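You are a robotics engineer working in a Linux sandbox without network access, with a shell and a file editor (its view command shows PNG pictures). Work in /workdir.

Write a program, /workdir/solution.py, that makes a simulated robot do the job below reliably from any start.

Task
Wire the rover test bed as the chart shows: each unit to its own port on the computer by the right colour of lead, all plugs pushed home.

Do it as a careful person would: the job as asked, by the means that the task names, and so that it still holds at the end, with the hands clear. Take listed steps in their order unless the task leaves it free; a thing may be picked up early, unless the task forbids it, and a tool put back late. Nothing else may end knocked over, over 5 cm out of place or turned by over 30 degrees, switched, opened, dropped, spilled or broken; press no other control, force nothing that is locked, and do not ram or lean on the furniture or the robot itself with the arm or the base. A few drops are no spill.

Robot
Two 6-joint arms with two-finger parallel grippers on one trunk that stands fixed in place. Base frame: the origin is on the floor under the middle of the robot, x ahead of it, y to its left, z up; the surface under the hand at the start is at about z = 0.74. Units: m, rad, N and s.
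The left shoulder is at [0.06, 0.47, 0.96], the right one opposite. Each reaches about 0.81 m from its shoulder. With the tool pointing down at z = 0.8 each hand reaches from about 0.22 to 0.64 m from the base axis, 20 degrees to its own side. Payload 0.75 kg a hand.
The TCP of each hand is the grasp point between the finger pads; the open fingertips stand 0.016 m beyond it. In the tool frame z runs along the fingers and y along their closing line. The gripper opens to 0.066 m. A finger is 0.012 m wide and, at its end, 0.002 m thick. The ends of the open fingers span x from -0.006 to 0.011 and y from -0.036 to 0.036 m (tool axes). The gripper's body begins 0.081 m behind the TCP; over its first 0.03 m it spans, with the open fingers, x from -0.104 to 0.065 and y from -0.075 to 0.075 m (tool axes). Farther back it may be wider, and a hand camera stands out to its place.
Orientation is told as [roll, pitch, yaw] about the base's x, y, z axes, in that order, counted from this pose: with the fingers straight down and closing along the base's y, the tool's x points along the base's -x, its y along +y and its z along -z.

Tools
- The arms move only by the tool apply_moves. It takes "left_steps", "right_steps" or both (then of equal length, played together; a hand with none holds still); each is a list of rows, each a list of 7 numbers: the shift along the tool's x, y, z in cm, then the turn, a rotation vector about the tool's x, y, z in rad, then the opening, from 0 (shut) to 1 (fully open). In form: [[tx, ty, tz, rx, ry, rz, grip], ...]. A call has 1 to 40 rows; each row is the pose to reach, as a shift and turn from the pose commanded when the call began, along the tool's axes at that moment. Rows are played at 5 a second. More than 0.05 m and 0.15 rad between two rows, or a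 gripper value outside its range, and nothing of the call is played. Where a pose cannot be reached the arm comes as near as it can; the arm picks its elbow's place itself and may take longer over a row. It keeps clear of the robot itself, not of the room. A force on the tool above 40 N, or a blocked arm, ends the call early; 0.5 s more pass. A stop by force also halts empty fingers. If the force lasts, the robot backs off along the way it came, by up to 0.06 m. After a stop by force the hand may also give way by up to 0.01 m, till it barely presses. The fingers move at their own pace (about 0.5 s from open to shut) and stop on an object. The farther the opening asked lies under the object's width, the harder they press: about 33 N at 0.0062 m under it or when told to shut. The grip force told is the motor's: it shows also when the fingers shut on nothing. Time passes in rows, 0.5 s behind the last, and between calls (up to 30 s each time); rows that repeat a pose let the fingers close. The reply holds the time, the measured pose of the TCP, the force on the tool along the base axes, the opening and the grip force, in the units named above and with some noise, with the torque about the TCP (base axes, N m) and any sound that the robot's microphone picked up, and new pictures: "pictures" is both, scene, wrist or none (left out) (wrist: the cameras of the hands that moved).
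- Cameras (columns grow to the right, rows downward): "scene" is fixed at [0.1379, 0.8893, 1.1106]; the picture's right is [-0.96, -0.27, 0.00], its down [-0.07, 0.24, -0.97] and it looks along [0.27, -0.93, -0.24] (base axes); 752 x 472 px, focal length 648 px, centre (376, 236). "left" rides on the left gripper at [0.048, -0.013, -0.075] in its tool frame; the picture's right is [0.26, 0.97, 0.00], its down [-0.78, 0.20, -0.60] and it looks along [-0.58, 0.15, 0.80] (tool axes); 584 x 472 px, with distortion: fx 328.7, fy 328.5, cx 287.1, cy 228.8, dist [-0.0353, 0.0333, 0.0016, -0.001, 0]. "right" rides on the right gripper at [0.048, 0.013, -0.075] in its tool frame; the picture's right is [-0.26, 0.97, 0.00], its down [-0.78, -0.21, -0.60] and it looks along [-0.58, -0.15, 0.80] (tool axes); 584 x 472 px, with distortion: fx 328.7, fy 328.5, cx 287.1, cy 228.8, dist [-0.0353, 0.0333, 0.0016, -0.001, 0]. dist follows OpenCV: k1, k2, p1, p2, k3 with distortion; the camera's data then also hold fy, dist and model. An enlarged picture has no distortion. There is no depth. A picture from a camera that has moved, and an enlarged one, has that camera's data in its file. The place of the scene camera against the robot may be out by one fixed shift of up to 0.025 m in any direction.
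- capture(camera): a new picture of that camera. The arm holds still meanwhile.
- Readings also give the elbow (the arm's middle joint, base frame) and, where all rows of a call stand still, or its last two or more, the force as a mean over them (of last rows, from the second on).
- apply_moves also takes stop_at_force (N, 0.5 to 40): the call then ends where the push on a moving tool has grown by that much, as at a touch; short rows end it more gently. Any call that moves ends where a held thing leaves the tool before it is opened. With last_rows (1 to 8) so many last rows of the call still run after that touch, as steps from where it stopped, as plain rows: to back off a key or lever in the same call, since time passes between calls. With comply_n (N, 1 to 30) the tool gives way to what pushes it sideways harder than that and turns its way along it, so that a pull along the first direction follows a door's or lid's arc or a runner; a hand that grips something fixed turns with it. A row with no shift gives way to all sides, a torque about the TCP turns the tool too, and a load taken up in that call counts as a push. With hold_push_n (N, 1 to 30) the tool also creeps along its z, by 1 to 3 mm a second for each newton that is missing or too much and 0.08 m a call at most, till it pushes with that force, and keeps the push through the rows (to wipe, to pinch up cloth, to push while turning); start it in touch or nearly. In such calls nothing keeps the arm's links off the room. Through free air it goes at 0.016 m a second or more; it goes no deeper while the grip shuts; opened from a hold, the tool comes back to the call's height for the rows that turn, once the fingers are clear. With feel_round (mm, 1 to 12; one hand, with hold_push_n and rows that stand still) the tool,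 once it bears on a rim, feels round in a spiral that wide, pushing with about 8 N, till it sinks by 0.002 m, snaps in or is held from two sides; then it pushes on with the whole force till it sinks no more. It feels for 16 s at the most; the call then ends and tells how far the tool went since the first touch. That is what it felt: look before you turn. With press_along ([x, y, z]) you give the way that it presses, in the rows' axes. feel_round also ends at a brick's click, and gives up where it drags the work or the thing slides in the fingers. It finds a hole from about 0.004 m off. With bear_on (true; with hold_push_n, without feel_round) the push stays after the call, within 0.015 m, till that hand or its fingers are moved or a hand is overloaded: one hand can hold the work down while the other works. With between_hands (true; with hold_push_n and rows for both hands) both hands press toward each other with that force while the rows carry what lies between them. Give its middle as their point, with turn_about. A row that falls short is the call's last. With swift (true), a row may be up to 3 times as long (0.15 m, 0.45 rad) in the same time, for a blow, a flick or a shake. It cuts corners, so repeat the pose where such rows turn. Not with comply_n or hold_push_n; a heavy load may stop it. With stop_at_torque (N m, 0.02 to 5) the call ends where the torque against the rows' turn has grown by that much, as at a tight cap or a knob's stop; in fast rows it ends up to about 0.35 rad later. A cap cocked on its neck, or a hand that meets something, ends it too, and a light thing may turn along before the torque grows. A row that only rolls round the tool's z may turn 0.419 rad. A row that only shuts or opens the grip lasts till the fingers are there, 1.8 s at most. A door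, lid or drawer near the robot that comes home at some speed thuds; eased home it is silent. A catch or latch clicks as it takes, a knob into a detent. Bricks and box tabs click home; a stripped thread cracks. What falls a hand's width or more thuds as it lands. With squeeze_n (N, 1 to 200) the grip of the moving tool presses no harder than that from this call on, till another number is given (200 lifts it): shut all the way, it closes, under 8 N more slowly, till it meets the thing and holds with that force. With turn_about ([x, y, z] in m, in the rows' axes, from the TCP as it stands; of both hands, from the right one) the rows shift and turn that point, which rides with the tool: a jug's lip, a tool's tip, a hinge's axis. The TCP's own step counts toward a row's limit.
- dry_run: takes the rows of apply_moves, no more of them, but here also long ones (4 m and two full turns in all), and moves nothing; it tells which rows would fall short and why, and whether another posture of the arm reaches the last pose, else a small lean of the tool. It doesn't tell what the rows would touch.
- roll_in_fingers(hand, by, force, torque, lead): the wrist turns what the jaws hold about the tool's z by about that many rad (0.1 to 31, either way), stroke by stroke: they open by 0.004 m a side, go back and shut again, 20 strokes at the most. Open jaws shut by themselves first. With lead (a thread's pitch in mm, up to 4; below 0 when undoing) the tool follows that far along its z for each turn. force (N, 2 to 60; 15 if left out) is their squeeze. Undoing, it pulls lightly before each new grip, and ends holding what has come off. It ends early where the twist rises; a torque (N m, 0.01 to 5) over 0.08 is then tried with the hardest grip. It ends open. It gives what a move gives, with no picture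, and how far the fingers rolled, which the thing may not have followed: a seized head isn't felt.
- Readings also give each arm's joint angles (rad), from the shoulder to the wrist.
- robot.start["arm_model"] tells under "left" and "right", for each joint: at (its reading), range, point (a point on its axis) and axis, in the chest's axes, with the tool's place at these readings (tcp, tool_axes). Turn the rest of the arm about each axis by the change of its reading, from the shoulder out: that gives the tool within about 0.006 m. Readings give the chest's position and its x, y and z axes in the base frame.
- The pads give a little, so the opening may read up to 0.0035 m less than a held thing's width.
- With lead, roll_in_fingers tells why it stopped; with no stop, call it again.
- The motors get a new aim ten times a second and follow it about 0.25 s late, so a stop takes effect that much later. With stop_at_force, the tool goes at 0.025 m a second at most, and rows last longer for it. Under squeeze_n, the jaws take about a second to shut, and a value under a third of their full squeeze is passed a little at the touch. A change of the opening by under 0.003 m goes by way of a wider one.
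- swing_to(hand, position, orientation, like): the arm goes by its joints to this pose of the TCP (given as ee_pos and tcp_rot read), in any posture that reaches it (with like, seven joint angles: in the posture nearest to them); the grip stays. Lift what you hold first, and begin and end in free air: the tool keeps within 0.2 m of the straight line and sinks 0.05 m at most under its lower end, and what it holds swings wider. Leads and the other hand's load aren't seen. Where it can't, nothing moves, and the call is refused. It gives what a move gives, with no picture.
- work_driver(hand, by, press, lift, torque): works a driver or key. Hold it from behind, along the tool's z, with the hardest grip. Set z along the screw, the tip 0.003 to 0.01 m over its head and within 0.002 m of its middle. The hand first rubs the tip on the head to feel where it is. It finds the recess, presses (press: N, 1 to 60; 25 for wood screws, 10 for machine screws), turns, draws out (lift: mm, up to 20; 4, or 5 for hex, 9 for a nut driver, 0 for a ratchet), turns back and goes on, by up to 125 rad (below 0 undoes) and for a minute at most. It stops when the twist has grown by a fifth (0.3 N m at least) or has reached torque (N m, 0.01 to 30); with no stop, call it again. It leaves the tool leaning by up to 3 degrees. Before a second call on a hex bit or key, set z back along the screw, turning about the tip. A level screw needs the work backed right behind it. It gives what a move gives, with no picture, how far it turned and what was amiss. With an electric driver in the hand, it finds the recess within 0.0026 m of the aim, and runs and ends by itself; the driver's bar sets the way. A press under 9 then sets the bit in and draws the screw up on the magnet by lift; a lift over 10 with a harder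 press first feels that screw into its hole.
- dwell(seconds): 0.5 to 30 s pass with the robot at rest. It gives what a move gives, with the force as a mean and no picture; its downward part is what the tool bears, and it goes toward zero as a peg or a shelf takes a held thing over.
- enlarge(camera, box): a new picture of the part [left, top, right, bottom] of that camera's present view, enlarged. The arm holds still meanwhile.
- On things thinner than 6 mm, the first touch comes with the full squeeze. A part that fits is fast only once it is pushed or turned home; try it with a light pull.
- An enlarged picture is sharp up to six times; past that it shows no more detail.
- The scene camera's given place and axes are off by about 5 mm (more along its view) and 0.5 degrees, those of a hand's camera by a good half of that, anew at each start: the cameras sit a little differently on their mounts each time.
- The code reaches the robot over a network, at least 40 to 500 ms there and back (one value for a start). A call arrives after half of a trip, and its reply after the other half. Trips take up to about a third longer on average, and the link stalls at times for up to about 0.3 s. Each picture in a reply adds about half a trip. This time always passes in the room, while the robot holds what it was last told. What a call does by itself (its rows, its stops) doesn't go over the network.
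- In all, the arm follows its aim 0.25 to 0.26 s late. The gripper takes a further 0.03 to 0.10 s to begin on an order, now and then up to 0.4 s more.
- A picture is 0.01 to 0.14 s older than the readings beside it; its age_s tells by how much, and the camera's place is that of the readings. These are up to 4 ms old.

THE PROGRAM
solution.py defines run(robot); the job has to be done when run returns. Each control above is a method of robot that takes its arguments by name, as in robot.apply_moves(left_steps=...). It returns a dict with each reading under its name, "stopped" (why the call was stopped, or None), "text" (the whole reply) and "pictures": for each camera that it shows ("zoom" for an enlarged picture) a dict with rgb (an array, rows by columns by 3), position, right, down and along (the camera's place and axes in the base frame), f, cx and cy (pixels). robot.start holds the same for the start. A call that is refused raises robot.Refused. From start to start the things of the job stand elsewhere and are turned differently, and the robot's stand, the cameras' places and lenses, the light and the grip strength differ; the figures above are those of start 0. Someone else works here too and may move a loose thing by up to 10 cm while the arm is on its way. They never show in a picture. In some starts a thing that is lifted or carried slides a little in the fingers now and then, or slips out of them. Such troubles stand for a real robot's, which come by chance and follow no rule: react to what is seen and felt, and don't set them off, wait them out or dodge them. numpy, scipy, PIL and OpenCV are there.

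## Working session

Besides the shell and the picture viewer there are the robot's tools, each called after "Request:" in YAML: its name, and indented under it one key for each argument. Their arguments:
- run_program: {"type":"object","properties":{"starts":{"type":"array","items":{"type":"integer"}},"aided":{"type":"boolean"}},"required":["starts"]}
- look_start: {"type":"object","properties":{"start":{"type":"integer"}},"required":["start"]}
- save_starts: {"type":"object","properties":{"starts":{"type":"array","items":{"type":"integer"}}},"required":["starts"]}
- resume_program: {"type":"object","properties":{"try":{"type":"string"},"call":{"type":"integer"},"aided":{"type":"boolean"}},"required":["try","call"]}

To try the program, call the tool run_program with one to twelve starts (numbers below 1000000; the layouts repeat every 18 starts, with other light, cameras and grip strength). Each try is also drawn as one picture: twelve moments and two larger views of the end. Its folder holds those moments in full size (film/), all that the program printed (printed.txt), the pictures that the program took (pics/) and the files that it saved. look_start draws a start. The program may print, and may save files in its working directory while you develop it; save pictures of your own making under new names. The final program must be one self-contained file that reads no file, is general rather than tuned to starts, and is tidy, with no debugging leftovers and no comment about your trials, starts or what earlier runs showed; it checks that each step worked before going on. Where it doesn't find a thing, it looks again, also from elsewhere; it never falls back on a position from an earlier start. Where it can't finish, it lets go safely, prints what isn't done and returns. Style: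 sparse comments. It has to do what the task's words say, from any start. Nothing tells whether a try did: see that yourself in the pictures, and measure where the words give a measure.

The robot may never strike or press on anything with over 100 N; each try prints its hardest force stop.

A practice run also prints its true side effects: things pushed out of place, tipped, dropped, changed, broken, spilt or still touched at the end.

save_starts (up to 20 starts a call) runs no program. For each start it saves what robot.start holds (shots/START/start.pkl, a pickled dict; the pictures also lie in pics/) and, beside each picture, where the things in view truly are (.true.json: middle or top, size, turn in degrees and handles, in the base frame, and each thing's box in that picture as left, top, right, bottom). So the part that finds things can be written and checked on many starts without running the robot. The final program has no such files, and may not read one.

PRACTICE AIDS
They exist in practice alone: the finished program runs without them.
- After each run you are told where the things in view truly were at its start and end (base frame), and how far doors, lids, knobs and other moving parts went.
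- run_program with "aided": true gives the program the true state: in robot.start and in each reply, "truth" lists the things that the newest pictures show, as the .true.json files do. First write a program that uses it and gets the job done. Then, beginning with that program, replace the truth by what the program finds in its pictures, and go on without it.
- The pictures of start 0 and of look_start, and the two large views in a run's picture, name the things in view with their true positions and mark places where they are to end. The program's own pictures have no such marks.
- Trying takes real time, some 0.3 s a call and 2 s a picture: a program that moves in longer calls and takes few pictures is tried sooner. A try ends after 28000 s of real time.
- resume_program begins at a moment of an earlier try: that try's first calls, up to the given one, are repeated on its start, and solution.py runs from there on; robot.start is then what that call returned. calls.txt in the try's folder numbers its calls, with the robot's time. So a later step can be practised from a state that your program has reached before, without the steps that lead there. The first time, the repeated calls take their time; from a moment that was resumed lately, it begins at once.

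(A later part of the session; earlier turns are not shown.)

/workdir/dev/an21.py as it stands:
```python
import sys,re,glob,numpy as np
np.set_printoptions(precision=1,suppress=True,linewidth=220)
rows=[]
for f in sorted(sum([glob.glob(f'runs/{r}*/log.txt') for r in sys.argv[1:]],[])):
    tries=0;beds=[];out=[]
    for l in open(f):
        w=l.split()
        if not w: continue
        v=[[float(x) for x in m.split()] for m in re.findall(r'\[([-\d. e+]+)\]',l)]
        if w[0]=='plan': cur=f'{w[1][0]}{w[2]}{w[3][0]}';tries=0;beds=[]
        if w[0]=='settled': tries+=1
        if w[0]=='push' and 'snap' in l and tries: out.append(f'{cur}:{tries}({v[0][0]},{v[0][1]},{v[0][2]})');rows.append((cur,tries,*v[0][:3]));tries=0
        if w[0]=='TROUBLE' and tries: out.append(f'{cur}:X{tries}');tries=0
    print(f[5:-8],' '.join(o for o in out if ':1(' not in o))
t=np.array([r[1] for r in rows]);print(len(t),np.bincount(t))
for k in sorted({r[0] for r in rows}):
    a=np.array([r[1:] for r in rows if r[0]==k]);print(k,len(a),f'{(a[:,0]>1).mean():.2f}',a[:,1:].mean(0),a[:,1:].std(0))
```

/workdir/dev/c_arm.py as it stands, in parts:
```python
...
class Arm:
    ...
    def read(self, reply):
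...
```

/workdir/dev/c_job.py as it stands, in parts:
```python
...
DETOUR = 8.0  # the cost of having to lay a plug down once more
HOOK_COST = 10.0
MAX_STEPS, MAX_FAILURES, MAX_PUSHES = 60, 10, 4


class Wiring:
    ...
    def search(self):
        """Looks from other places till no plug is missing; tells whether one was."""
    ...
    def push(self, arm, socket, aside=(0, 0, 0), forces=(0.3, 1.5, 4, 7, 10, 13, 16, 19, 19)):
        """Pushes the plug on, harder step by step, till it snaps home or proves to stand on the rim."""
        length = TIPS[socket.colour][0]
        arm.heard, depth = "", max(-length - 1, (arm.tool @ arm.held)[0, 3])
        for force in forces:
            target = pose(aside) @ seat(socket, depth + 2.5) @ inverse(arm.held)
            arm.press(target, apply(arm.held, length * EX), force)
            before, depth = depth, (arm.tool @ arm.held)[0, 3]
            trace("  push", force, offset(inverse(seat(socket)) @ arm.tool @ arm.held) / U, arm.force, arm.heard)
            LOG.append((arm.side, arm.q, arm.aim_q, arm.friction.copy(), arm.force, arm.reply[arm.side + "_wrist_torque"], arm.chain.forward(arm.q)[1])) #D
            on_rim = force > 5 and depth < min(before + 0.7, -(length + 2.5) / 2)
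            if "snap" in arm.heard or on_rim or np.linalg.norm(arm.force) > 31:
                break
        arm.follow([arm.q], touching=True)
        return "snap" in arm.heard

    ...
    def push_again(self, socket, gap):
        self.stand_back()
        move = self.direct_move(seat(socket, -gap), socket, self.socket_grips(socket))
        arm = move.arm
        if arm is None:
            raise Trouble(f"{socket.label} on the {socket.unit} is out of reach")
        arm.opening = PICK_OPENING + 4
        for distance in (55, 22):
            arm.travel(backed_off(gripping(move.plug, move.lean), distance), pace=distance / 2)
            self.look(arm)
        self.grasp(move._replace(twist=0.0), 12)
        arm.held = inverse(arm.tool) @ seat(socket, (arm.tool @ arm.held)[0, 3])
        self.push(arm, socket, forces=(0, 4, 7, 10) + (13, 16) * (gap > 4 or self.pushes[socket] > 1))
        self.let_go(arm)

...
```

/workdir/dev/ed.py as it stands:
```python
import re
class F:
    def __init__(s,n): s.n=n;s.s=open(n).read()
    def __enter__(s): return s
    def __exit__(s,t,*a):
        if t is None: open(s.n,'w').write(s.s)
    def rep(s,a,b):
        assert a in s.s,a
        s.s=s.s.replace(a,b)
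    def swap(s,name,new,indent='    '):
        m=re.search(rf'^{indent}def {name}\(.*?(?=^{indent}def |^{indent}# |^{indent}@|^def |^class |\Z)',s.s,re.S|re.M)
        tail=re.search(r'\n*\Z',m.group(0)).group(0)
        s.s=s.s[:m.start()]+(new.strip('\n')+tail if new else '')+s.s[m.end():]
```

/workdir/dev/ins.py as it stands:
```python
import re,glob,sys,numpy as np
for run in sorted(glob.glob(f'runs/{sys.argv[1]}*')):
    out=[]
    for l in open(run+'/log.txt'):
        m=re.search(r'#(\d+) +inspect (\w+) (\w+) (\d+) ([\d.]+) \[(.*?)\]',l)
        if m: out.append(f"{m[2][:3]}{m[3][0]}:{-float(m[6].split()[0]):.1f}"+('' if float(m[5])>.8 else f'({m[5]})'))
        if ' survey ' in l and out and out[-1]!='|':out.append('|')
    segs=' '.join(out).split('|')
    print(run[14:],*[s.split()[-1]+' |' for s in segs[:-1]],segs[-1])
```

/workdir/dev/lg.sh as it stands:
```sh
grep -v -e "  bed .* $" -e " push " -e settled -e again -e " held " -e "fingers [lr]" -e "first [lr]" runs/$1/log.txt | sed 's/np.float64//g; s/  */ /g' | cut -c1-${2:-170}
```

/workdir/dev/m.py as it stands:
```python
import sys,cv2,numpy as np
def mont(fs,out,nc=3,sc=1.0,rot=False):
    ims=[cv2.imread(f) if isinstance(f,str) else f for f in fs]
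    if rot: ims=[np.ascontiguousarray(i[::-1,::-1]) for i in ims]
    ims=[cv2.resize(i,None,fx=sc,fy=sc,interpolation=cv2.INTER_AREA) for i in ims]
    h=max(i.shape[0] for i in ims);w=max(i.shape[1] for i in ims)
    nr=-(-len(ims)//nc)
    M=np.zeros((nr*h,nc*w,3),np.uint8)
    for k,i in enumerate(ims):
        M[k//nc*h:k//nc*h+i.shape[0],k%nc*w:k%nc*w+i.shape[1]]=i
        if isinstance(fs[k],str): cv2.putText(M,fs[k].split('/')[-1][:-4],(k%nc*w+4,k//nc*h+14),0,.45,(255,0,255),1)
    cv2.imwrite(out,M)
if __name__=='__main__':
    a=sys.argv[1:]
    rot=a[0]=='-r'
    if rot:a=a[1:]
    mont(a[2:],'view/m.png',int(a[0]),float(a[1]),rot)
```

```bash
cd /workdir; python3 - <<'E'
import glob,re
import numpy as np
rows=[]
for f in sorted(glob.glob('runs/0[123][0-9]_*/log.txt')):
    if f<'runs/018':continue
    L=open(f).read().split('\n')
    for i,l in enumerate(L):
        if ' inspect ' in l:
            seg=[]
            for m in L[i+1:i+16]:
                if 'survey' in m or 'inspect' in m or 'order' in m:break
                seg.append(m)
            p=[m for m in seg if ' push ' in m]
            if p:
                v=np.array(re.search(r'\[([^\]]*)\]',l).group(1).split(),float)
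                nxt=[m for m in L[i+1:] if ' inspect ' in m and m.split()[-1]==l.split()[-1]]
                w=float(re.search(r'\[([^\]]*)\]',nxt[0]).group(1).split()[0]) if nxt else np.nan
                rows.append((v[0],any('snap' in m for m in p),w,l.split()[-1],f[5:17]))
rows.sort()
print(len(rows));print(' '.join(f"{a}{'S' if b else ''}>{c}({d})" for a,b,c,d,e in rows))
E
python3 dev/ins.py 030 | tail -20; grep -c swing runs/030*/log.txt | tr '\n' ' '; grep -h STOP runs/030*/log.txt
```

```text
92
-3.9>-0.7(-180) -3.4>-0.5(-1.3]) -3.3>-3.2(-295) -3.2>-2.8(-295) -3.2>-0.3(-69) -3.1>-1.1(-180) -2.9>nan(-1.9]) -2.8>-2.6(-295) -2.6>-2.3(-295) -2.6>-1.2(180) -2.6>-0.8(69) -2.3>nan(-2.6]) -2.3>nan(-5.5]) -2.3>nan(3.6]) -2.2>nan(]) -2.2>-1.2(-69) -2.2>-1.1(180) -2.1>nan(-1.8]) -2.1>nan(]) -2.1>-0.9(-69) -2.1>-0.5(295) -2.0>nan(0.8]) -2.0>nan(1.7]) -2.0>-1.7(-295) -2.0>-1.3(-295) -2.0>-0.8(-295) -2.0>-0.6(23) -1.9>nan(1.3]) -1.9>nan(3.8]) -1.9>-0.9(-23) -1.9>-0.8(-69) -1.8>nan(-0.6]) -1.8>nan(-1.2]) -1.8>nan(-1.7]) -1.8>nan(-1.9]) -1.8>nan(0.2]) -1.8>-1.1(-23) -1.8>-0.7(-295) -1.8>-0.6(295) -1.8>-0.5(-180) -1.8>-0.5(295) -1.7>nan(0.4]) -1.7>nan(0.6]) -1.7>-1.5(-295) -1.7>-1.3(-295) -1.7>-1.1(-23) -1.7>-0.8(180) -1.7>-0.7(180) -1.7>-0.6(180) -1.7>-0.5(180) -1.6>nan(1.6]) -1.6>-1.0(-180) -1.6>-0.8(180) -1.6>-0.6(-69) -1.6>-0.6(-69) -1.6>-0.6(-69) -1.6>-0.6(295) -1.6>-0.4(0.3]) -1.5>-1.4(-295) -1.5>-1.4(-295) -1.5>-1.4(-69) -1.5>-1.2(-295) -1.5>-1.1(-23) -1.5>-0.8(295) -1.5>-0.6(295) -1.5>-0.5(23) -1.5>-0.4(23) -1.5>-0.3(180) -1.4>-1.5(-295) -1.4>-1.4(-23) -1.4>-0.9(-23) -1.4>-0.9(-23) -1.4>-0.9(180) -1.4>-0.8(-295) -1.4>-0.8(295) -1.4>-0.7(295) -1.4>-0.5(295) -1.3>-1.3(-180) -1.3>-1.0(-180) -1.3>-1.0(-295) -1.3>-1.0(295) -1.3>-0.7(69) -1.3>-0.6(23) -1.3>-0.6(69) -1.3>-0.4(23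) -1.3>-0.4(23) -1.3>-0.3(69) -1.2>-0.9(-180) -1.2>-0.8(-180) -1.2>-0.8(-69) -1.2>-0.5(-180) -1.2>-0.5(69)
42 MOTr:0.9 | DRIr:1.5 | CAMl:1.5 | CAMl:0.4 | POWl:0.6 | RADl:0.6 | DRIr:1.6 | CAMl:1.7 | BATl:1.4 |  POWl:0.7 RADl:0.6 CAMl:0.7 DRIr:0.6 MOTr:1.1 CAMl:0.8 RADr:0.8 BATl:0.7
46 MOTr:1.2 | DRIr:0.9 | CAMl:0.4 | CAMl:1.1 | RADr:0.8 | RADl:0.7 | POWl:1.6 | POWl:1.5 | CAMl:1.2 | MOTr:1.2 | RADr:1.5 |  RADl:0.7 POWl:0.7 DRIr:0.9 CAMl:0.5 CAMl:0.8 MOTr:0.7 BATl:0.7 RADr:1.2
48 CAMl:0.4 | CAMl:0.5 | RADr:1.6 | RADl:0.5 | MOTr:0.5 | DRIl:0.4 | POWl:1.0 | POWl:1.3 | RADr:1.8 |  RADl:0.6 POWl:0.4 CAMl:0.6 DRIl:0.4 CAMl:1.1 MOTr:0.6 BATl:0.5 RADr:0.7
50 MOTr:1.4 | DRIr:0.3 | CAMl:1.6 | CAMl:1.5 | CAMl:1.5 | CAMl:1.5 | CAMr:0.3 | RADr:1.8 | RADr:1.9 | POWr:0.7 | RADr:1.9 | MOTr:1.6 | CAMl:1.7 |  POWr:0.7 RADr:0.9 DRIr:0.6 CAMr:0.3 MOTr:1.0 CAMl:0.5 RADr:0.7 BATl:0.3
52 MOTr:0.4 | MOTr:0.4 | DRIr:0.4 | CAMl:0.4 | CAMl:0.4 | CAMl:0.7 | CAMl:0.6 | BATl:1.3 | POWl:0.4 | RADr:0.6 | BATl:1.5 |  POWl:0.3 RADr:0.6 DRIr:0.6 CAMl:0.7 MOTr:0.8 CAMl:0.6 RADr:0.5 BATl:0.8
55 MOTr:0.5 | DRIr:0.5 | POWl:0.3 | CAMl:0.6 | CAMl:1.0 | CAMl:0.3 | CAMl:0.6 | RADl:0.4(0.78) |  POWl:0.3 RADl:0.6(0.79) DRIr:0.6 CAMl:0.6 MOTr:0.5 CAMl:1.0 BATl:0.5 RADr:1.2
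56 MOTr:0.8 | DRIr:0.5 | POWl:0.4 | BATl:0.8 | CAMl:1.6 | CAMl:1.1 | RADr:1.5 | RADr:1.4 | CAMl:1.7 |  POWl:0.5 RADr:0.9 DRIr:0.8 CAMl:1.1 MOTr:0.9 CAMl:0.6 BATl:0.7 RADr:0.7
59 MOTr:0.5 | DRIr:1.5 | POWr:0.5 | BATl:0.8 | BATl:0.2 | CAMl:0.7 | CAMl:0.5 | RADr:0.7 | DRIr:1.9 | RADr:1.4 |  POWr:0.5 RADr:0.5 CAMl:0.5 DRIr:0.8 MOTr:0.8 CAMl:0.8 BATl:0.2 RADr:0.8
60 MOTr:1.0 | DRIr:0.4 | CAMl:0.4 | CAMl:0.5 | POWl:0.6 | RADl:0.6 |  POWl:0.5 RADl:0.8 DRIr:0.6 CAMl:0.6 MOTr:0.9 CAMl:0.7 BATl:0.6 RADr:0.8
63 MOTr:0.9 | DRIr:1.1 | POWl:0.6 | BATl:1.2 | CAMl:0.9 | CAMl:0.5 | RADr:1.3 | RADr:1.4 | DRIr:1.5 | BATl:1.3 |  POWl:1.0 RADr:0.9 CAMl:0.5 DRIr:1.4 MOTr:1.1 CAMl:0.7 RADr:0.6 BATl:1.0
71 MOTr:0.8 | DRIr:0.6 | BATl:0.7 | POWl:0.5 | CAMl:0.5 | CAMl:1.0 | RADr:0.8 | RADr:1.7 |  POWl:0.5 RADr:0.8 DRIr:0.7 CAMl:1.0 MOTr:0.7 CAMl:0.6 BATl:0.8 RADr:1.3
98 MOTr:0.8 | DRIr:1.5 | BATl:0.7 | POWr:0.4 | CAMl:1.1 | CAMl:0.6 | DRIr:1.6 | CAMl:1.5 |  POWr:0.5 RADr:0.6 CAMl:0.6 DRIr:0.6 MOTr:1.0 CAMl:0.3 BATl:0.8 RADr:1.0
runs/030_start42/log.txt:4 runs/030_start46/log.txt:6 runs/030_start48/log.txt:4 runs/030_start50/log.txt:4 runs/030_start52/log.txt:6 runs/030_start55/log.txt:4 runs/030_start56/log.txt:4 runs/030_start59/log.txt:0 runs/030_start60/log.txt:1 runs/030_start63/log.txt:2 runs/030_start71/log.txt:0 runs/030_start98/log.txt:2 
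```

View /workdir/runs/030_start63/film.png

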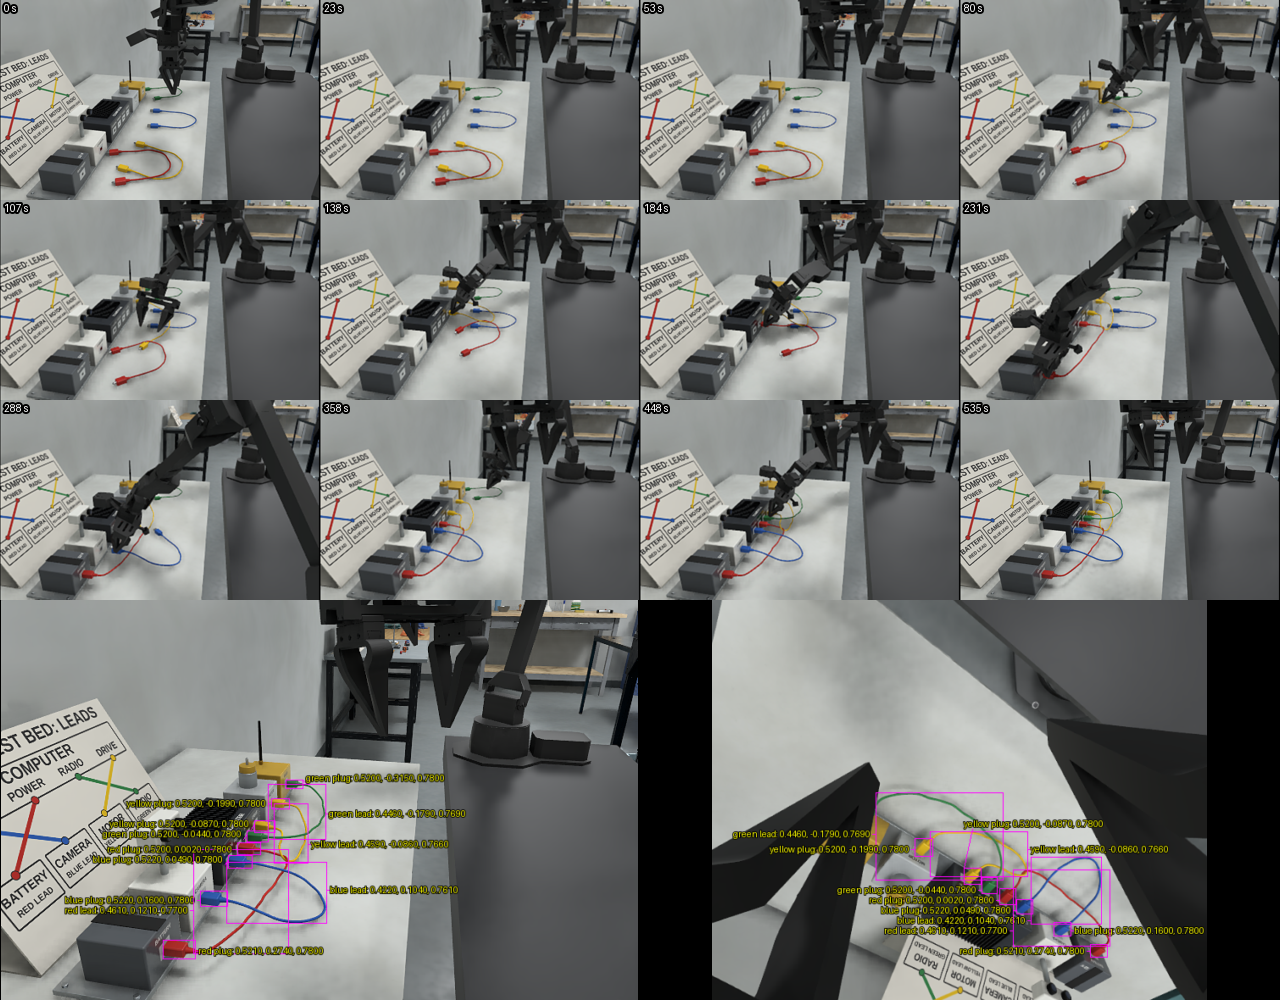

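```bash
cd /workdir; cat > dev/an22.py <<'E'
import glob,re,sys
import numpy as np
rows=[]
for f in sorted(sum((glob.glob(f'runs/{r}_*/log.txt') for r in sys.argv[1:]),[])):
    L=open(f).read().split('\n');y=None
    for i,l in enumerate(L):
        if l.startswith(' plan '): y=l.split()[2];c=l.split()[1]
        if ' push ' in l and 'snap' in l:
            V=[np.array(x.split(),float) for x in re.findall(r'\[([-\d. e+]*)\]',l)]
            nxt=[m for m in L[i+1:i+9] if ' inspect ' in m and m.split()[-1]==y]
            if nxt:
                w=np.array(re.search(r'\[([^\]]*)\]',nxt[0]).group(1).split(),float)
                rows.append((float(l.split()[1]),V[0][0],V[1][0],-w[0],int(y),V[0][2],V[0][4],V[1][2],w[4]))
R=np.array(rows);print(len(R));np.set_printoptions(precision=2,suppress=True,linewidth=150)
print(np.corrcoef(R.T)[3])
for F in np.unique(R[:,0]): s=R[R[:,0]==F];print(F,len(s),'depth',s[:,1].mean().round(2),'Fx',s[:,2].mean().round(1),'gap',s[:,3].mean().round(2),(s[:,3]>1.15).mean().round(2))
for y in np.unique(R[:,4]): s=R[R[:,4]==y];print(y,len(s),s[:,3].mean().round(2),(s[:,3]>1.15).mean().round(2), np.corrcoef(s[:,1],s[:,3])[0,1].round(2))
o=np.argsort(R[:,1])
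for s in np.array_split(R[o],6):print(s[:,1].mean().round(2),s[:,3].mean().round(2),s[:,3].max())
E
python3 dev/an22.py 024 030; grep -B5 snap runs/030_start46/log.txt | head -24 | cut -c1-130
```

```text
157
[-0.34 -0.53  0.44  1.   -0.13 -0.    0.12 -0.21 -0.  ]
7.0 2 depth 0.25 Fx -14.9 gap 1.35 0.5
10.0 107 depth 1.54 Fx -16.5 gap 0.81 0.24
13.0 47 depth 2.14 Fx -20.6 gap 0.57 0.0
16.0 1 depth 2.3 Fx -25.3 gap 0.6 0.0
-295.0 8 1.06 0.5 -0.37
-180.0 23 0.8 0.17 -0.58
-69.0 23 0.76 0.22 -0.79
-23.0 22 0.75 0.14 -0.51
23.0 24 0.65 0.12 -0.45
69.0 21 0.67 0.05 -0.57
180.0 23 0.73 0.17 -0.75
295.0 13 0.75 0.23 -0.38
0.4 1.1 1.7
1.18 1.0 1.9
1.54 0.67 1.3
1.93 0.58 1.6
2.33 0.54 0.9
2.92 0.56 1.2
   settled [-7.2  0.5  0.9  0.  -0.2  0.1] [-3.2  0.2  0.5] [ 0.7  0.7  1.6 -0.7  0.6  1.4]
   push 0.30 [-7.2 -0.4 -0.8 -0.1  0.1 -0.1] [-7.2 -4.8  2.8] 
   push 1.50 [-5.5 -0.5 -0.9 -0.3  0.3 -0.1] [-9.1 -4.4  3. ] 
   push 4 [-3.9 -0.5 -0.7 -0.4  0.1  0.3] [-12.7  -7.    3.1] 
   push 7 [-2.8 -0.6 -1.  -0.7  0.   0.3] [-16.7  -6.2   3.2] 
   push 10 [ 1.  -0.7 -1.  -0.6 -0.2  0.6] [-15.   -3.8  -0.2] snap
--
   settled [-6.4  0.8 -0.1 -0.3  0.1  0.4] [-2.6  0.5  0.1] [ 0.9  0.9  1.1 -0.5  0.8  1.2]
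   push 0.30 [-7.1 -0.4 -0.3  0.1  0.1  0.2] [-7.7 -6.9  1.2] 
   push 1.50 [-5.4 -0.5 -0.3 -0.1  0.   0.2] [-9.1 -7.9  2.1] 
   push 4 [-3.4 -0.6 -0.5 -0.3  0.   0.3] [-13.3  -7.9   2.3] 
   push 7 [-1.8 -0.9 -0.7 -0.7  0.   0.5] [-18.5  -8.9   1.4] 
   push 10 [ 2.2 -0.7 -0.7 -0.7 -0.4  0.5] [-17.4  -7.    0.8] snap
--
   push 0.30 [-10.4   0.9   0.1   0.1  -0.1   0.3] [-4.8  2.4  1.6] 
   push 1.50 [-8.6  0.6 -0.2  0.   0.1  0.1] [-6.2  3.   1.3] 
   push 4 [-6.8  0.6  0.2 -0.   0.1 -0.2] [-6.9  1.6  2.1] 
   push 7 [-4.   1.   0.1  0.  -0.1 -0.2] [-11.4   2.4   0.5] 
   push 10 [-1.7  0.9 -0.1  0.3 -0.1 -0.2] [-17.1   4.7   2.5] 
   push 13 [ 2.3  1.2 -0.3  0.3 -0.2 -0.4] [-16.7   2.1   0.6] snap
--
   settled [-7.7 -1.1  1.3  0.1  0.1  0.1] [-4.  -0.5  0.1] [ 0.8  0.8  1.4 -0.5  0.7  1.2]
   push 0.30 [-9.7  0.8  0.2 -0.2 -0.1  0.2] [-6.1  4.9  1.4] 
   push 1.50 [-7.8  0.5  0.1 -0.1  0.2 -0.1] [-8.8  6.6  2.1] 
```

```bash
cd /workdir; sh dev/lg.sh 030_start50 | grep -vE "inspect|order|held|settled|grip|near" | sed -n 8,42p | cut -c1-160; echo; sh dev/lg.sh 030_start98 | grep -E "survey|plan|TROUBLE|tow|roll|NOSNAP" | cut -c1-160; python3 dev/an21.py 030
```

```text
 parting 0 [3.8, 4.0, 4.0, 0.0, 0.0]
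#15 caught [0 0 0]
 tow -255.00 (-148,38,74) 0.82
 survey 91.50 r(-166,373,34) r(-93,267,37) b(-29,-47,20) b(-60,76,17) y(-142,52,69) g(-112,-202,13) g(-82,-329,12) []
 plan yellow -69 right 0.07 lean 30 twist 0 (-142,52,69) None 
 hover [ 1.2 0. -1.4 -0.3 0.2 0.7]
 parting 0 [0.0, 0.0, 0.0, 0.0, 0.0]
#26 caught [0 0 0]
 survey 131.60 r(-166,373,33) r(-93,267,38) b(-49,-58,40) b(-59,74,40) g(-112,-202,13) g(-82,-330,11) []
 plan blue 180 left 4.11 lean 30 twist -30 (-59,74,40) None 
 hover [-0.1 1.7 0.8 -3.5 3.8 -4.1]
 tow 280.00 (-61,-19,-60) 1.01
 survey 172.00 r(-166,372,33) r(-93,266,36) b(-94,-60,-91) g(-112,-201,13) g(-82,-329,11) []
 plan blue 69 left 1.76 lean 45 twist 0 (-94,-60,-91) None 
 hover [ -4.8 -7.7 3.6 -12.5 -17.3 -140.6]
 plan blue 69 left 10.75 lean 0 twist 180 (-87,100,-20) (-275,169,-20) CABLE hook 
 TROUBLE the blue plug does not lie as it was seen
 survey 191.40 r(-165,372,32) r(-93,266,36) b(-94,-60,-90) g(-111,-200,13) g(-82,-328,11) []
 plan blue 69 left 1.44 lean 45 twist 0 (-94,-60,-90) None 
 hover [ 15.8 6.4 -2.1 -15.1 9.1 31.2]
 plan blue 69 right 1.88 lean 11 twist 180 (-105,4,-72) (-132,89,-72) CABLE draw 
 TROUBLE the blue plug does not lie as it was seen
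 survey 208.60 r(-165,372,32) r(-93,266,37) b(-93,-59,-90) g(-111,-200,13) g(-81,-328,11) []
 plan blue 69 right 1.37 lean 11 twist 180 (-103,4,-65) (-141,86,-65) CABLE draw 
#55 bed right 1 33 1.00 [0. 0. 0.] [0. 0. 0.] POOR
 cable 17 -0.18 3.62
 drawn 1.50 [ -7.5 -10.5 1.2]
 survey 233.60 r(-165,372,33) r(-92,266,32) b(-95,29,-34) g(-111,-200,13) g(-78,-328,12) []
 plan blue 69 left 0.01 lean 33 twist 0 (-95,29,-34) None 
 hover [ 0. 0.4 -0.1 0.2 1.2 2.5]
 survey 269.20 r(-166,373,35) r(-90,263,23) g(-111,-200,13) g(-78,-328,12) []
 plan green -295 right 0.82 lean 45 twist 0 (-78,-328,12) None 
 swing [ 5.2 1. 1.2 18.7 3.1 -17.9] [-170.7 -326.6 114.7] None 66.00
 hover [-4.6 0.9 0.8 4.5 -0.1 0.4]
 parting -12 [4.0, 0.8, 1.7, 1.0, 0.1]

 survey 41.20 r(-182,246,15) r(-145,123,17) b(-76,-42,20) b(-33,-162,20) y(-175,-68,-14) y(-142,57,-17) g(-85,-114,-25) g(-137,-228,-20) []
 plan yellow -180 right 0.00 lean 33 twist 0 (-175,-68,-14) None 
 tow -180.00 (-141,59,-13) 5.00
 survey 97.70 r(-182,246,16) r(-145,123,17) b(-79,-42,21) b(-18,-200,-1) y(-141,64,62) g(-149,-300,-79) g(-14,-161,109) []
 plan yellow -69 right 0.04 lean 33 twist 0 (-141,64,62) None 
 survey 162.50 r(-182,246,16) r(-145,123,18) b(-15,-198,1) b(-75,-41,20) g(-10,-174,102) g(-147,-300,-79) []
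 plan red 295 left 0.10 lean 27 twist 0 (-182,246,16) None 
 tow 295.00 (-145,123,18) 0.03
 survey 213.00 r(-143,113,-44) b(-16,-199,1) b(-76,-40,21) g(-18,-154,108) g(-147,-299,-80) []
 plan red 23 left 0.59 lean 45 twist 0 (-143,113,-44) None 
 survey 272.60 b(-16,-199,1) b(-76,-39,19) g(-147,-299,-79) g(-13,-171,110) []
 plan blue 180 left 4.28 lean 39 twist -30 (-76,-39,19) None 
 tow 280.00 (-55,-22,-69) 2.70
 survey 338.10 b(-101,10,-31) g(-9,-165,74) g(-147,-299,-81) []
 plan blue 69 left 0.00 lean 33 twist 0 (-101,10,-31) None 
 survey 382.40 g(-147,-299,-80) g(-9,-165,74) []
 plan green -295 right 0.19 lean 27 twist 0 (-147,-299,-80) None 
 tow -295.00 (-9,-165,74) 8.63
 survey 427.00 g(-9,-165,74) []
 plan green -23 right 11.03 lean 0 twist 0 (-72,-250,20) (-236,-310,20) CABLE hook 
 survey 454.00 g(-165,-191,138) []
 plan green -23 right 0.00 lean 33 twist 0 (-165,-191,138) None 
 roll -19.76 45.84
 NOSNAP
 survey 519.40 []
 survey 546.60 []
 survey 575.00 []
030_start42 
030_start46 b69l:2(1.1,0.9,-0.0)
030_start48 
030_start50 
030_start52 
030_start55 
030_start56 
030_start59 g-23r:2(2.2,-1.2,-0.6)
030_start60 
030_start63 b180l:2(1.2,0.8,-0.4)
030_start71 
030_start98 g-23r:2(2.7,0.1,-1.1)
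96 [ 0 92  4]
b180l 12 0.08 [ 1.5  0.7 -0.4] [0.9 0.5 0.3]
b69l 12 0.08 [ 1.7  0.6 -0.6] [0.6 0.6 0.4]
g-23l 2 0.00 [ 2.5  0.  -0. ] [0.2 0.6 0.2]
g-23r 10 0.20 [ 2.1 -0.2 -0.7] [0.6 0.6 0.3]
g-295r 12 0.00 [ 1.9 -0.2 -0.8] [1.2 0.5 0.4]
r23l 10 0.00 [ 2.1  0.5 -0.6] [0.6 0.8 0.3]
r23r 2 0.00 [ 2.8 -0.2 -0.9] [0.3 0.3 0.2]
r295l 12 0.00 [ 1.6  0.4 -0.4] [0.9 0.5 0.3]
y-180r 12 0.00 [ 1.6 -0.2 -0.6] [0.8 0.4 0.3]
y-69l 1 0.00 [ 1.6  0.1 -0.4] [0. 0. 0.]
y-69r 11 0.00 [ 1.7 -0.2 -0.8] [0.6 0.6 0.3]
```

```bash
cd /workdir; grep -B1 -E "hover.*(-140.6|31.2)" runs/030_start50/log.txt; python3 dev/m.py 3 1.0 $(grep -B1 -E "hover.*(-140.6|31.2)" runs/030_start50/log.txt | grep -oE "^#[0-9]+" | tr -d '#' | xargs printf "runs/030_start50/dbg/%03d.jpg ") runs/030_start50/dbg/055.jpg
```

```text
#45   bed left 4 105 0.74 [-0.4 -0.3 -1.1] [ 0.2 -0.1 -0. ] 
   hover [  -4.8   -7.7    3.6  -12.5  -17.3 -140.6]
--
#50   bed left 1 117 0.80 [ 0.2 -0.1 -1. ] [ 0.3 -0.2  0.1] 
   hover [ 15.8   6.4  -2.1 -15.1   9.1  31.2]
```

View /workdir/view/m.png

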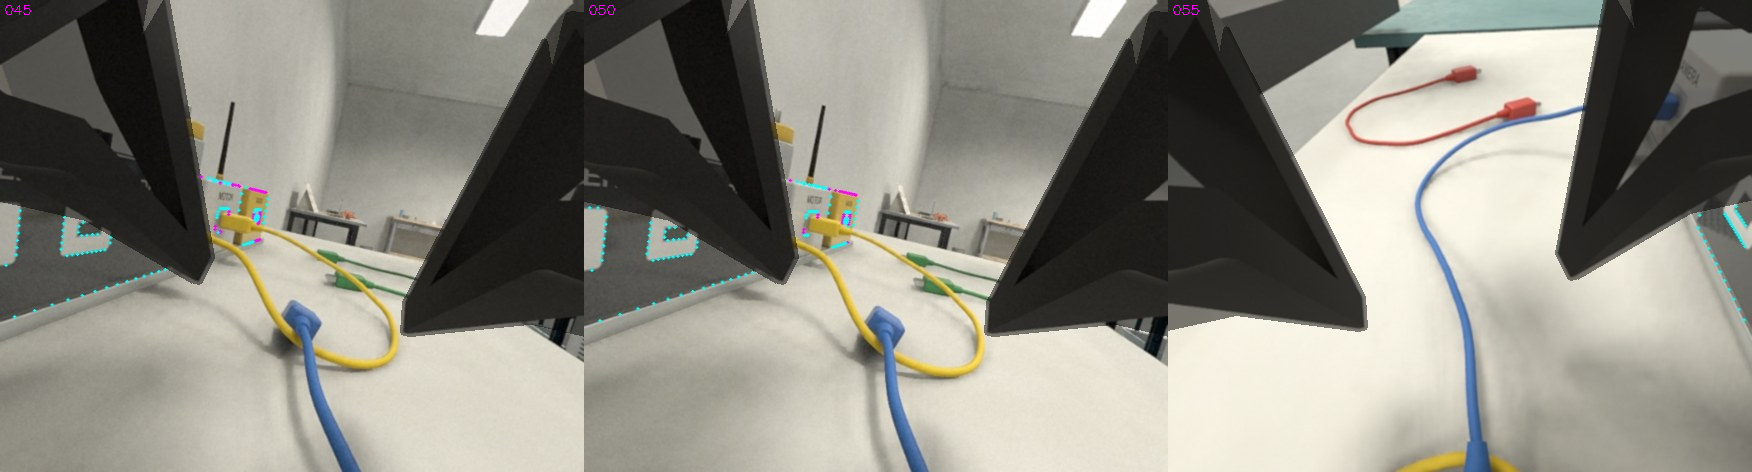

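```bash
cd /workdir/dev; cp ../solution.py old030.py; cat > /tmp/e4.py <<'E'
import sys; sys.path.insert(0,'.')
from ed import F
with F('c_job.py') as f:
    f.rep('''if "snap" in arm.heard or on_rim or''','''if "snap" in arm.heard and force >= HOME_FORCE or on_rim or''')
    f.rep("forces=(0, 4, 7, 10) + (13, 16) * (gap > 4 or self.pushes[socket] > 1))","forces=(0, 4, 7, 10, HOME_FORCE) + (16,) * (gap > 4 or self.pushes[socket] > 1))")
    f.rep("HOOK_COST = 10.0\n","HOOK_COST = 10.0\nHOME_FORCE = 13  # N; a plug snaps in a little before it is home\n")
E
python3 /tmp/e4.py; cat strip.py; cd ..; python3 dev/strip.py /tmp/final.py; wc /tmp/final.py; awk 'length>120{print FILENAME":"FNR": "$0}' /tmp/final.py; python3 -m pyflakes /tmp/final.py; cat dev/c_view.py; sed -n 50,90p dev/c_bed.py
```

```text
import re,ast,sys
parts=[open(f'/workdir/dev/{n}.py').read() for n in 'c_geo c_view c_bed c_hand c_arm c_loc c_plug c_lead c_job'.split()]
L=[l for l in ''.join(parts).split('\n') if not l.rstrip().endswith('#D') and not re.match(r'\s*trace\(',l)]
s='\n'.join(L).rstrip()+'\n'
s=s[:s.index('def run(robot):')]+'def run(robot):\n    Wiring(robot).wire()\n'
ast.parse(s);assert 'trace' not in s and 'pickle' not in s
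open(sys.argv[1],'w').write(s);print(len(L),'lines; long:',[i+1 for i,l in enumerate(s.split('\n')) if len(l)>120])
1767 lines; long: [800, 812, 837, 841, 876, 889, 1384, 1424, 1447, 1468, 1586, 1725]
 1763 11014 89040 /tmp/final.py
/tmp/final.py:800:     hulls = [view.project(apply(T, corners(*box))) for box in ((np.add(BODY[0], 0.5), np.add(BODY[1], -0.5)), BOOT, TAIL)]
/tmp/final.py:812:     return filled[distance == 0].sum() / (1 + (distance == 0).sum() + 0.6 * filled[(0 < distance) & (distance < 6)].sum())
/tmp/final.py:837:     tails = np.array([apply(pose(REAR - 3 * EZ, yaw * DEG * EZ), np.outer(range(-36, -9, 3), EX)) for yaw in range(-24, 25, 4)])
/tmp/final.py:841:         return 0.62 * overlap(view, mask, fit.pose) + 0.26 * fit.share + 0.12 * trailing + 0.015 * (camera @ fit.pose)[0, 0]
/tmp/final.py:876:         fits += [fit_plug(view, image, view.free, inverse(camera) @ turned(plug, roll * DEG * EX), stiffness, span, tilts)
/tmp/final.py:889:         fit = fit_plug(view, image, everywhere, expected, weights(3, 0.5, 3, 0.01, 0.15, 0.01), span, [pitch * DEG * EY])
/tmp/final.py:1384:             asides = (self.plan(*pair, aside=True) for pair in pairs if pair[0] is not plug and self.in_the_way(*pair, socket))
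/tmp/final.py:1424:         cover(view, outside, apply(T, np.vstack([corners((-30, -22, 7), (-8, 22, 7)), corners((-48, -24, 36), (-14, 24, 36))])), 1)
/tmp/final.py:1447:         rim = view.project(apply(inverse(arm.mount), np.vstack([np.linspace(a, b, 60) for a, b in zip(ends, ends[1:])])))
/tmp/final.py:1468:             if abs(roll) - most < 0.65 and arm.strain(gripping(held, move.lean, np.add(place, 3 * EZ)), opening) < np.inf:
/tmp/final.py:1586:             if not -27 < apply(inverse(arm.held), PINCH)[0] < -8 or arm.joints_for(before(rim - length - 5), arm.q) is None:
/tmp/final.py:1725:             if move is None and self.least_score < PLUG_SCORE and socket not in self.plugged and len(self.draws[socket]) < 5:
def excess(tone, colour):
    r, g, b = np.moveaxis(tone, -1, 0)
    if colour == "red":
        return (r - np.maximum(1.5 * g - 0.5 * b, b)).clip(0) / 0.7
    if colour == "yellow":
        return (np.minimum(r, g) - b - 0.5 * np.abs(r - g)).clip(0) / 0.5
    if colour == "green":
        return (g - np.maximum(r, 0.3 * r + 0.7 * b)).clip(0) / 0.45
    return (b - np.maximum(r, 0.3 * r + 0.7 * g)).clip(0) / 0.55


class View:
    """A picture without distortion."""

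    def __init__(self, picture):
        self.f = float(picture["f"])
        self.centre = np.array([picture["cx"], picture["cy"]], float)
        rgb = np.ascontiguousarray(picture["rgb"])
        self.size = np.array(rgb.shape[1::-1])
        if picture.get("dist") is not None:
            ideal = np.array([[self.f, 0, self.centre[0]], [0, self.f, self.centre[1]], [0, 0, 1]])
            real = ideal.copy()
            real[1, 1] = picture.get("fy", self.f)
            maps = cv2.initUndistortRectifyMap(real, np.array(picture["dist"], float), None, ideal,
                                               tuple(self.size.tolist()), cv2.CV_32FC1)
            rgb = cv2.remap(rgb, *maps, cv2.INTER_CUBIC, borderMode=cv2.BORDER_REPLICATE)
        self.rgb = cv2.GaussianBlur(rgb.astype(np.float32), (0, 0), 0.6)
        self.grey = np.log(self.rgb.mean(2) + 15)
        dots = self.rgb[::4, ::4].reshape(-1, 3) + 1
        plain = dots.min(1) * (dots.min(1) > 0.68 * dots.max(1))
        self.white = np.median(dots[plain >= np.quantile(plain, 0.75)], 0)
        self.tone = self.rgb / self.white
        self.free = np.ones_like(self.grey)

    def tint(self, colour):
        """How much of a lead's colour each pixel holds: about 1 on the lead, 0 on grey."""
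        return excess(self.tone, colour) / (self.tone.max(2) + 0.06)

    def other_leads(self, colour):
        return [self.tint(other) > 0.45 for other in CHART if other != colour]

    def only(self, colour):
        """The same picture with the other leads masked out."""
        view = copy.copy(self)
        view.free = self.free * (cv2.dilate(np.any(self.other_leads(colour), 0).astype(np.uint8), np.ones((3, 3))) == 0)
        return view

    def cutout(self, colour):
        """From -1 on a lead to 0 beside it, in step with the light, so that blur leaves its edges in place."""
        amount = excess(self.tone.clip(0) ** 2.2, colour)
        nearby = cv2.blur(cv2.dilate(amount, np.ones((21, 21))), (9, 9))
        return -amount / (nearby + 0.02)

    def project(self, points):
        return points[..., :2] / np.maximum(points[..., 2:], 5.0) * self.f + self.centre

    def rays(self, pixels):
        flat = (np.asarray(pixels, float) - self.centre) / self.f
        return np.concatenate([flat, np.ones_like(flat[..., :1])], -1)

    def inside(self, pixels, margin=3):
        return ((pixels >= margin) & (pixels <= self.size - 1 - margin)).all(-1)

    def shows(self, points):
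        pixels = self.project(points)
        return self.inside(pixels) & (sample(self.free, pixels) > 0.5)


def sample(image, pixels):
    flat = np.clip(pixels, -9999, 9999).reshape(-1, 2).astype(np.float32)
    grid = np.pad(flat, ((0, 1024 - len(flat) % 1024), (0, 0))).reshape(-1, 1024, 2)
    values = cv2.remap(image, grid, None, cv2.INTER_LINEAR, borderMode=cv2.BORDER_REPLICATE)
    return values.reshape((-1,) + image.shape[2:])[:len(flat)].reshape(pixels.shape[:-1] + image.shape[2:])


# An outline has one row per edge point: place, direction of the edge, direction to its brighter side, kind.
STEP, LINE, EITHER = 0, 1, 2


def segment(a, b, bright, kind=STEP, spacing=1.5):
    a, b = np.array(a, float), np.array(b, float)
    n = max(2, int(np.linalg.norm(b - a) / spacing))
    places = a + (np.arange(n)[:, None] + 0.5) / n * (b - a)
    return np.c_[places, np.tile(np.r_[unit(b - a), bright, kind], (n, 1))]


def in_picture(view, T, outline):
    points = apply(T, outline[:, :3])
    plane = np.cross(points, outline[:, 3:6] @ T[:3, :3].T)
    side = np.sign((plane * (outline[:, 6:9] @ T[:3, :3].T)).sum(1, keepdims=True))
    return points, view.project(points), unit(plane[:, :2] * side)


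def find_edges(image, pixels, normals, kinds, reach, least):
    """Distance along each normal to the best edge within reach, and that edge's weight."""
    span = int(np.ceil(np.max(reach))) + 3
    steps = np.arange(-span, span + 1)
    across = normals[:, ::-1] * [1, -1]
    grid = pixels[:, None] + steps[:, None] * normals[:, None]
    profile = np.mean([sample(image, grid + k * across[:, None]) for k in (-2, -1, 0, 1, 2)], 0)
    slope = (profile[:, 3:-1] - profile[:, 1:-3]) * 0.6 + (profile[:, 4:] - profile[:, :-4]) * 0.3
    dip = (profile[:, 4:] + profile[:, :-4]) / 2 - profile[:, 2:-2]
    kinds = kinds[:, None]
    answer = np.where(kinds == STEP, slope, np.where(kinds == LINE, dip, np.abs(slope)))
    steps, mid = steps[3:-3], answer[:, 1:-1]
    peak = (mid >= answer[:, 2:]) & (mid > answer[:, :-2]) & (mid > least)
    near = np.exp(-(steps / np.reshape(reach, (-1, 1))) ** 2)
    best = np.argmax(peak * mid * near, 1)
    row = np.arange(len(best))
    a, b, c = (answer[row, best + k] for k in range(3))
    distance = steps[best] + np.clip(0.5 * (a - c) / np.minimum(a - 2 * b + c, -1e-9), -1, 1)
    return distance, peak[row, best] * np.clip(b / (3 * least), 0, 1)


def edge_jacobian(view, T, outline, points, normals):
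    slope = np.c_[normals, -(normals * points[:, :2]).sum(1) / points[:, 2]] * view.f / points[:, 2:]
    slope = slope @ T[:3, :3]
    return np.c_[slope, np.cross(outline[:, :3], slope)]


def box_outline(eye, low, high, radius, spacing, kind=STEP):
    """The straight parts of a rounded box's silhouette, brighter side outward."""
    middle, half = np.add(low, high) / 2, np.subtract(high, low) / 2 - radius
    rows = [np.zeros((0, 10))]
    for k, a, b, way in itertools.product(range(3), (1, -1), (1, -1), (1, -1)):
        along, u, v = np.roll(np.eye(3), -k, 0) * [[1], [a], [b]]
        core = middle + (u + v) * half
        to_eye = np.array([u, v]) @ (eye - core)
        angle = np.arctan2(to_eye[1], to_eye[0]) + way * np.arccos(radius / max(radius, np.linalg.norm(to_eye)))
        if min(np.cos(angle), np.sin(angle)) >= 0:
            out = u * np.cos(angle) + v * np.sin(angle)
            rim = core + out * radius
            rows.append(segment(rim - along * half, rim + along * half, out, kind, spacing))
    return np.vstack(rows)


def through_box(starts, end, low, high):
    """Which of the straight ways from starts to end pass through the box."""
    way = end - starts
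    way = np.where(np.abs(way) < 1e-9, 1e-9, way)
    a, b = (np.array(low) - starts) / way, (np.array(high) - starts) / way
    return np.minimum(a, b).max(-1).clip(0) < np.maximum(a, b).min(-1).clip(None, 1)


class Fit:
    """A model's pose in the camera frame, found by drawing its outline onto the edges of a picture."""

    def __init__(self, view, image, free, outline_from, start, prior, stiffness, reaches, least):
        T = start
        for reach in reaches:
            outline = outline_from(inverse(T)[:3, 3])
            points, pixels, normals = in_picture(view, T, outline)
            shown = view.inside(pixels) & (points[:, 2] > 30) & (sample(free, pixels) > 0.5)
            self.pose, self.outline, self.matched = T, outline[shown], np.zeros(shown.sum(), bool)
            if shown.sum() < 8:
                break
            points, pixels, normals = points[shown], pixels[shown], normals[shown]
            distance, strength = find_edges(image, pixels, normals, self.outline[:, 9], reach, least)
            J = edge_jacobian(view, T, self.outline, points, normals)
            noise = 0.6 + 0.12 * view.f / points[:, 2]
            pull, step = stiffness @ offset(inverse(T) @ prior), np.zeros(6)
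            for scale in (1, 0.6, 0.4, 0.3, 0.25, 0.25):
                w = strength / (1 + ((distance - J @ step) / (scale * reach)) ** 2) / noise ** 2
                self.information = J.T @ (w[:, None] * J)
                step = np.linalg.solve(self.information + stiffness, J.T @ (w * distance) + pull)
            self.matched = (strength > 0) & (np.abs(distance - J @ step) < 0.6 + noise)
            self.pose = T = moved(T, step)
        self.count = int(self.matched.sum())
        self.share = self.count / max(1, len(self.matched))


def best_shift(view, image, free, outline, starts, span, blur):
    """The pose, among starts shifted across the view by up to span, whose outline lies best on edges."""
    slope = np.dstack(np.gradient(cv2.GaussianBlur(image, (0, 0), blur))[::-1]) * free[..., None]
    slope /= np.linalg.norm(slope, axis=2, keepdims=True) + 0.06 / blur
    slope[[0, -1]] = slope[:, [0, -1]] = 0
    best = -np.inf, starts[0]
    for T in starts:
        points, pixels, normals = in_picture(view, T, outline)
        use = np.flatnonzero(view.inside(pixels, -20) & (points[:, 2] > 30) & (outline[:, 9] != LINE))
        if len(use) < 8:
            continue
        use = use[::1 + len(use) // 250]
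        step = blur * np.median(points[use, 2]) / view.f
        n = int(np.ceil(span / step))
        shifts = np.mgrid[-n:n + 1, -n:n + 1, :1].reshape(3, -1).T * step
        answer = (sample(slope, view.project(points[use] + shifts[:, None])) * normals[use]).sum(2)
        score = np.where(outline[use, 9] == EITHER, np.abs(answer), answer).mean(1)
        if score.max() > best[0]:
            best = score.max(), pose(shifts[score.argmax()]) @ T
    return best[1]


    boxes = FITTINGS + [(np.add(low, 2), np.subtract(high, 2)) for low, high in CASES]
    hidden = np.any([through_box(outline[:, :3], eye, *box) for box in boxes], 0)
    return outline[~hidden]


def guess_bed(view, camera):
    """Rough poses of the bed in the base frame, from its pattern of dark, light and yellow units."""
    dark = np.clip((0.72 - view.tone.max(2)) / 0.25, 0, 1)
    yellow = np.clip(1.5 * view.tint("yellow"), 0, 1)
    looks = np.dstack([2 * dark - 1, 0.3 - 1.3 * np.maximum(dark, yellow), 3 * yellow - 1]) * view.free[..., None]
    looks = cv2.GaussianBlur(looks, (0, 0), 3)
    looks[[0, -1]] = looks[:, [0, -1]] = 0
    spots = [(-20, y, 0, 1) for y in range(-360, 361, 30)]
    for name, box in UNITS.items():
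        kind = 0 if box.dark else 2 if name == "radio" else 1
        for y in np.linspace(box.y - box.half + 8, box.y + box.half - 8, box.half // 11):
            spots += [(0, y, 18, kind), (0, y, 68, kind), (35, y, box.top, kind), (box.depth - 8, y, box.top, kind)]
    spots = np.array(spots, float)
    places = np.mgrid[400:700:10, -300:301:10, :1].reshape(3, -1).T + TABLE * EZ
    found = []
    for yaw in np.arange(-30, 31, 3) * DEG:
        points = apply(pose(turn=yaw * EZ), spots[:, :3]) + places[:, None]
        values = sample(looks, view.project(apply(inverse(camera), points)))
        score = values[:, np.arange(len(spots)), spots[:, 3].astype(int)].sum(1)
        found.append((score.max(), pose(places[score.argmax()], yaw * EZ)))
    return [bed for _, bed in sorted(found, key=lambda item: -item[0])[:3]]


def socket_share(fit, socket):
    own = np.abs(fit.outline[:, :3] - (0, socket.y, SOCKET_Z)).max(1) < 15
    return fit.matched[own].sum() / max(30, own.sum())
python3.13: No module named pyflakes
```

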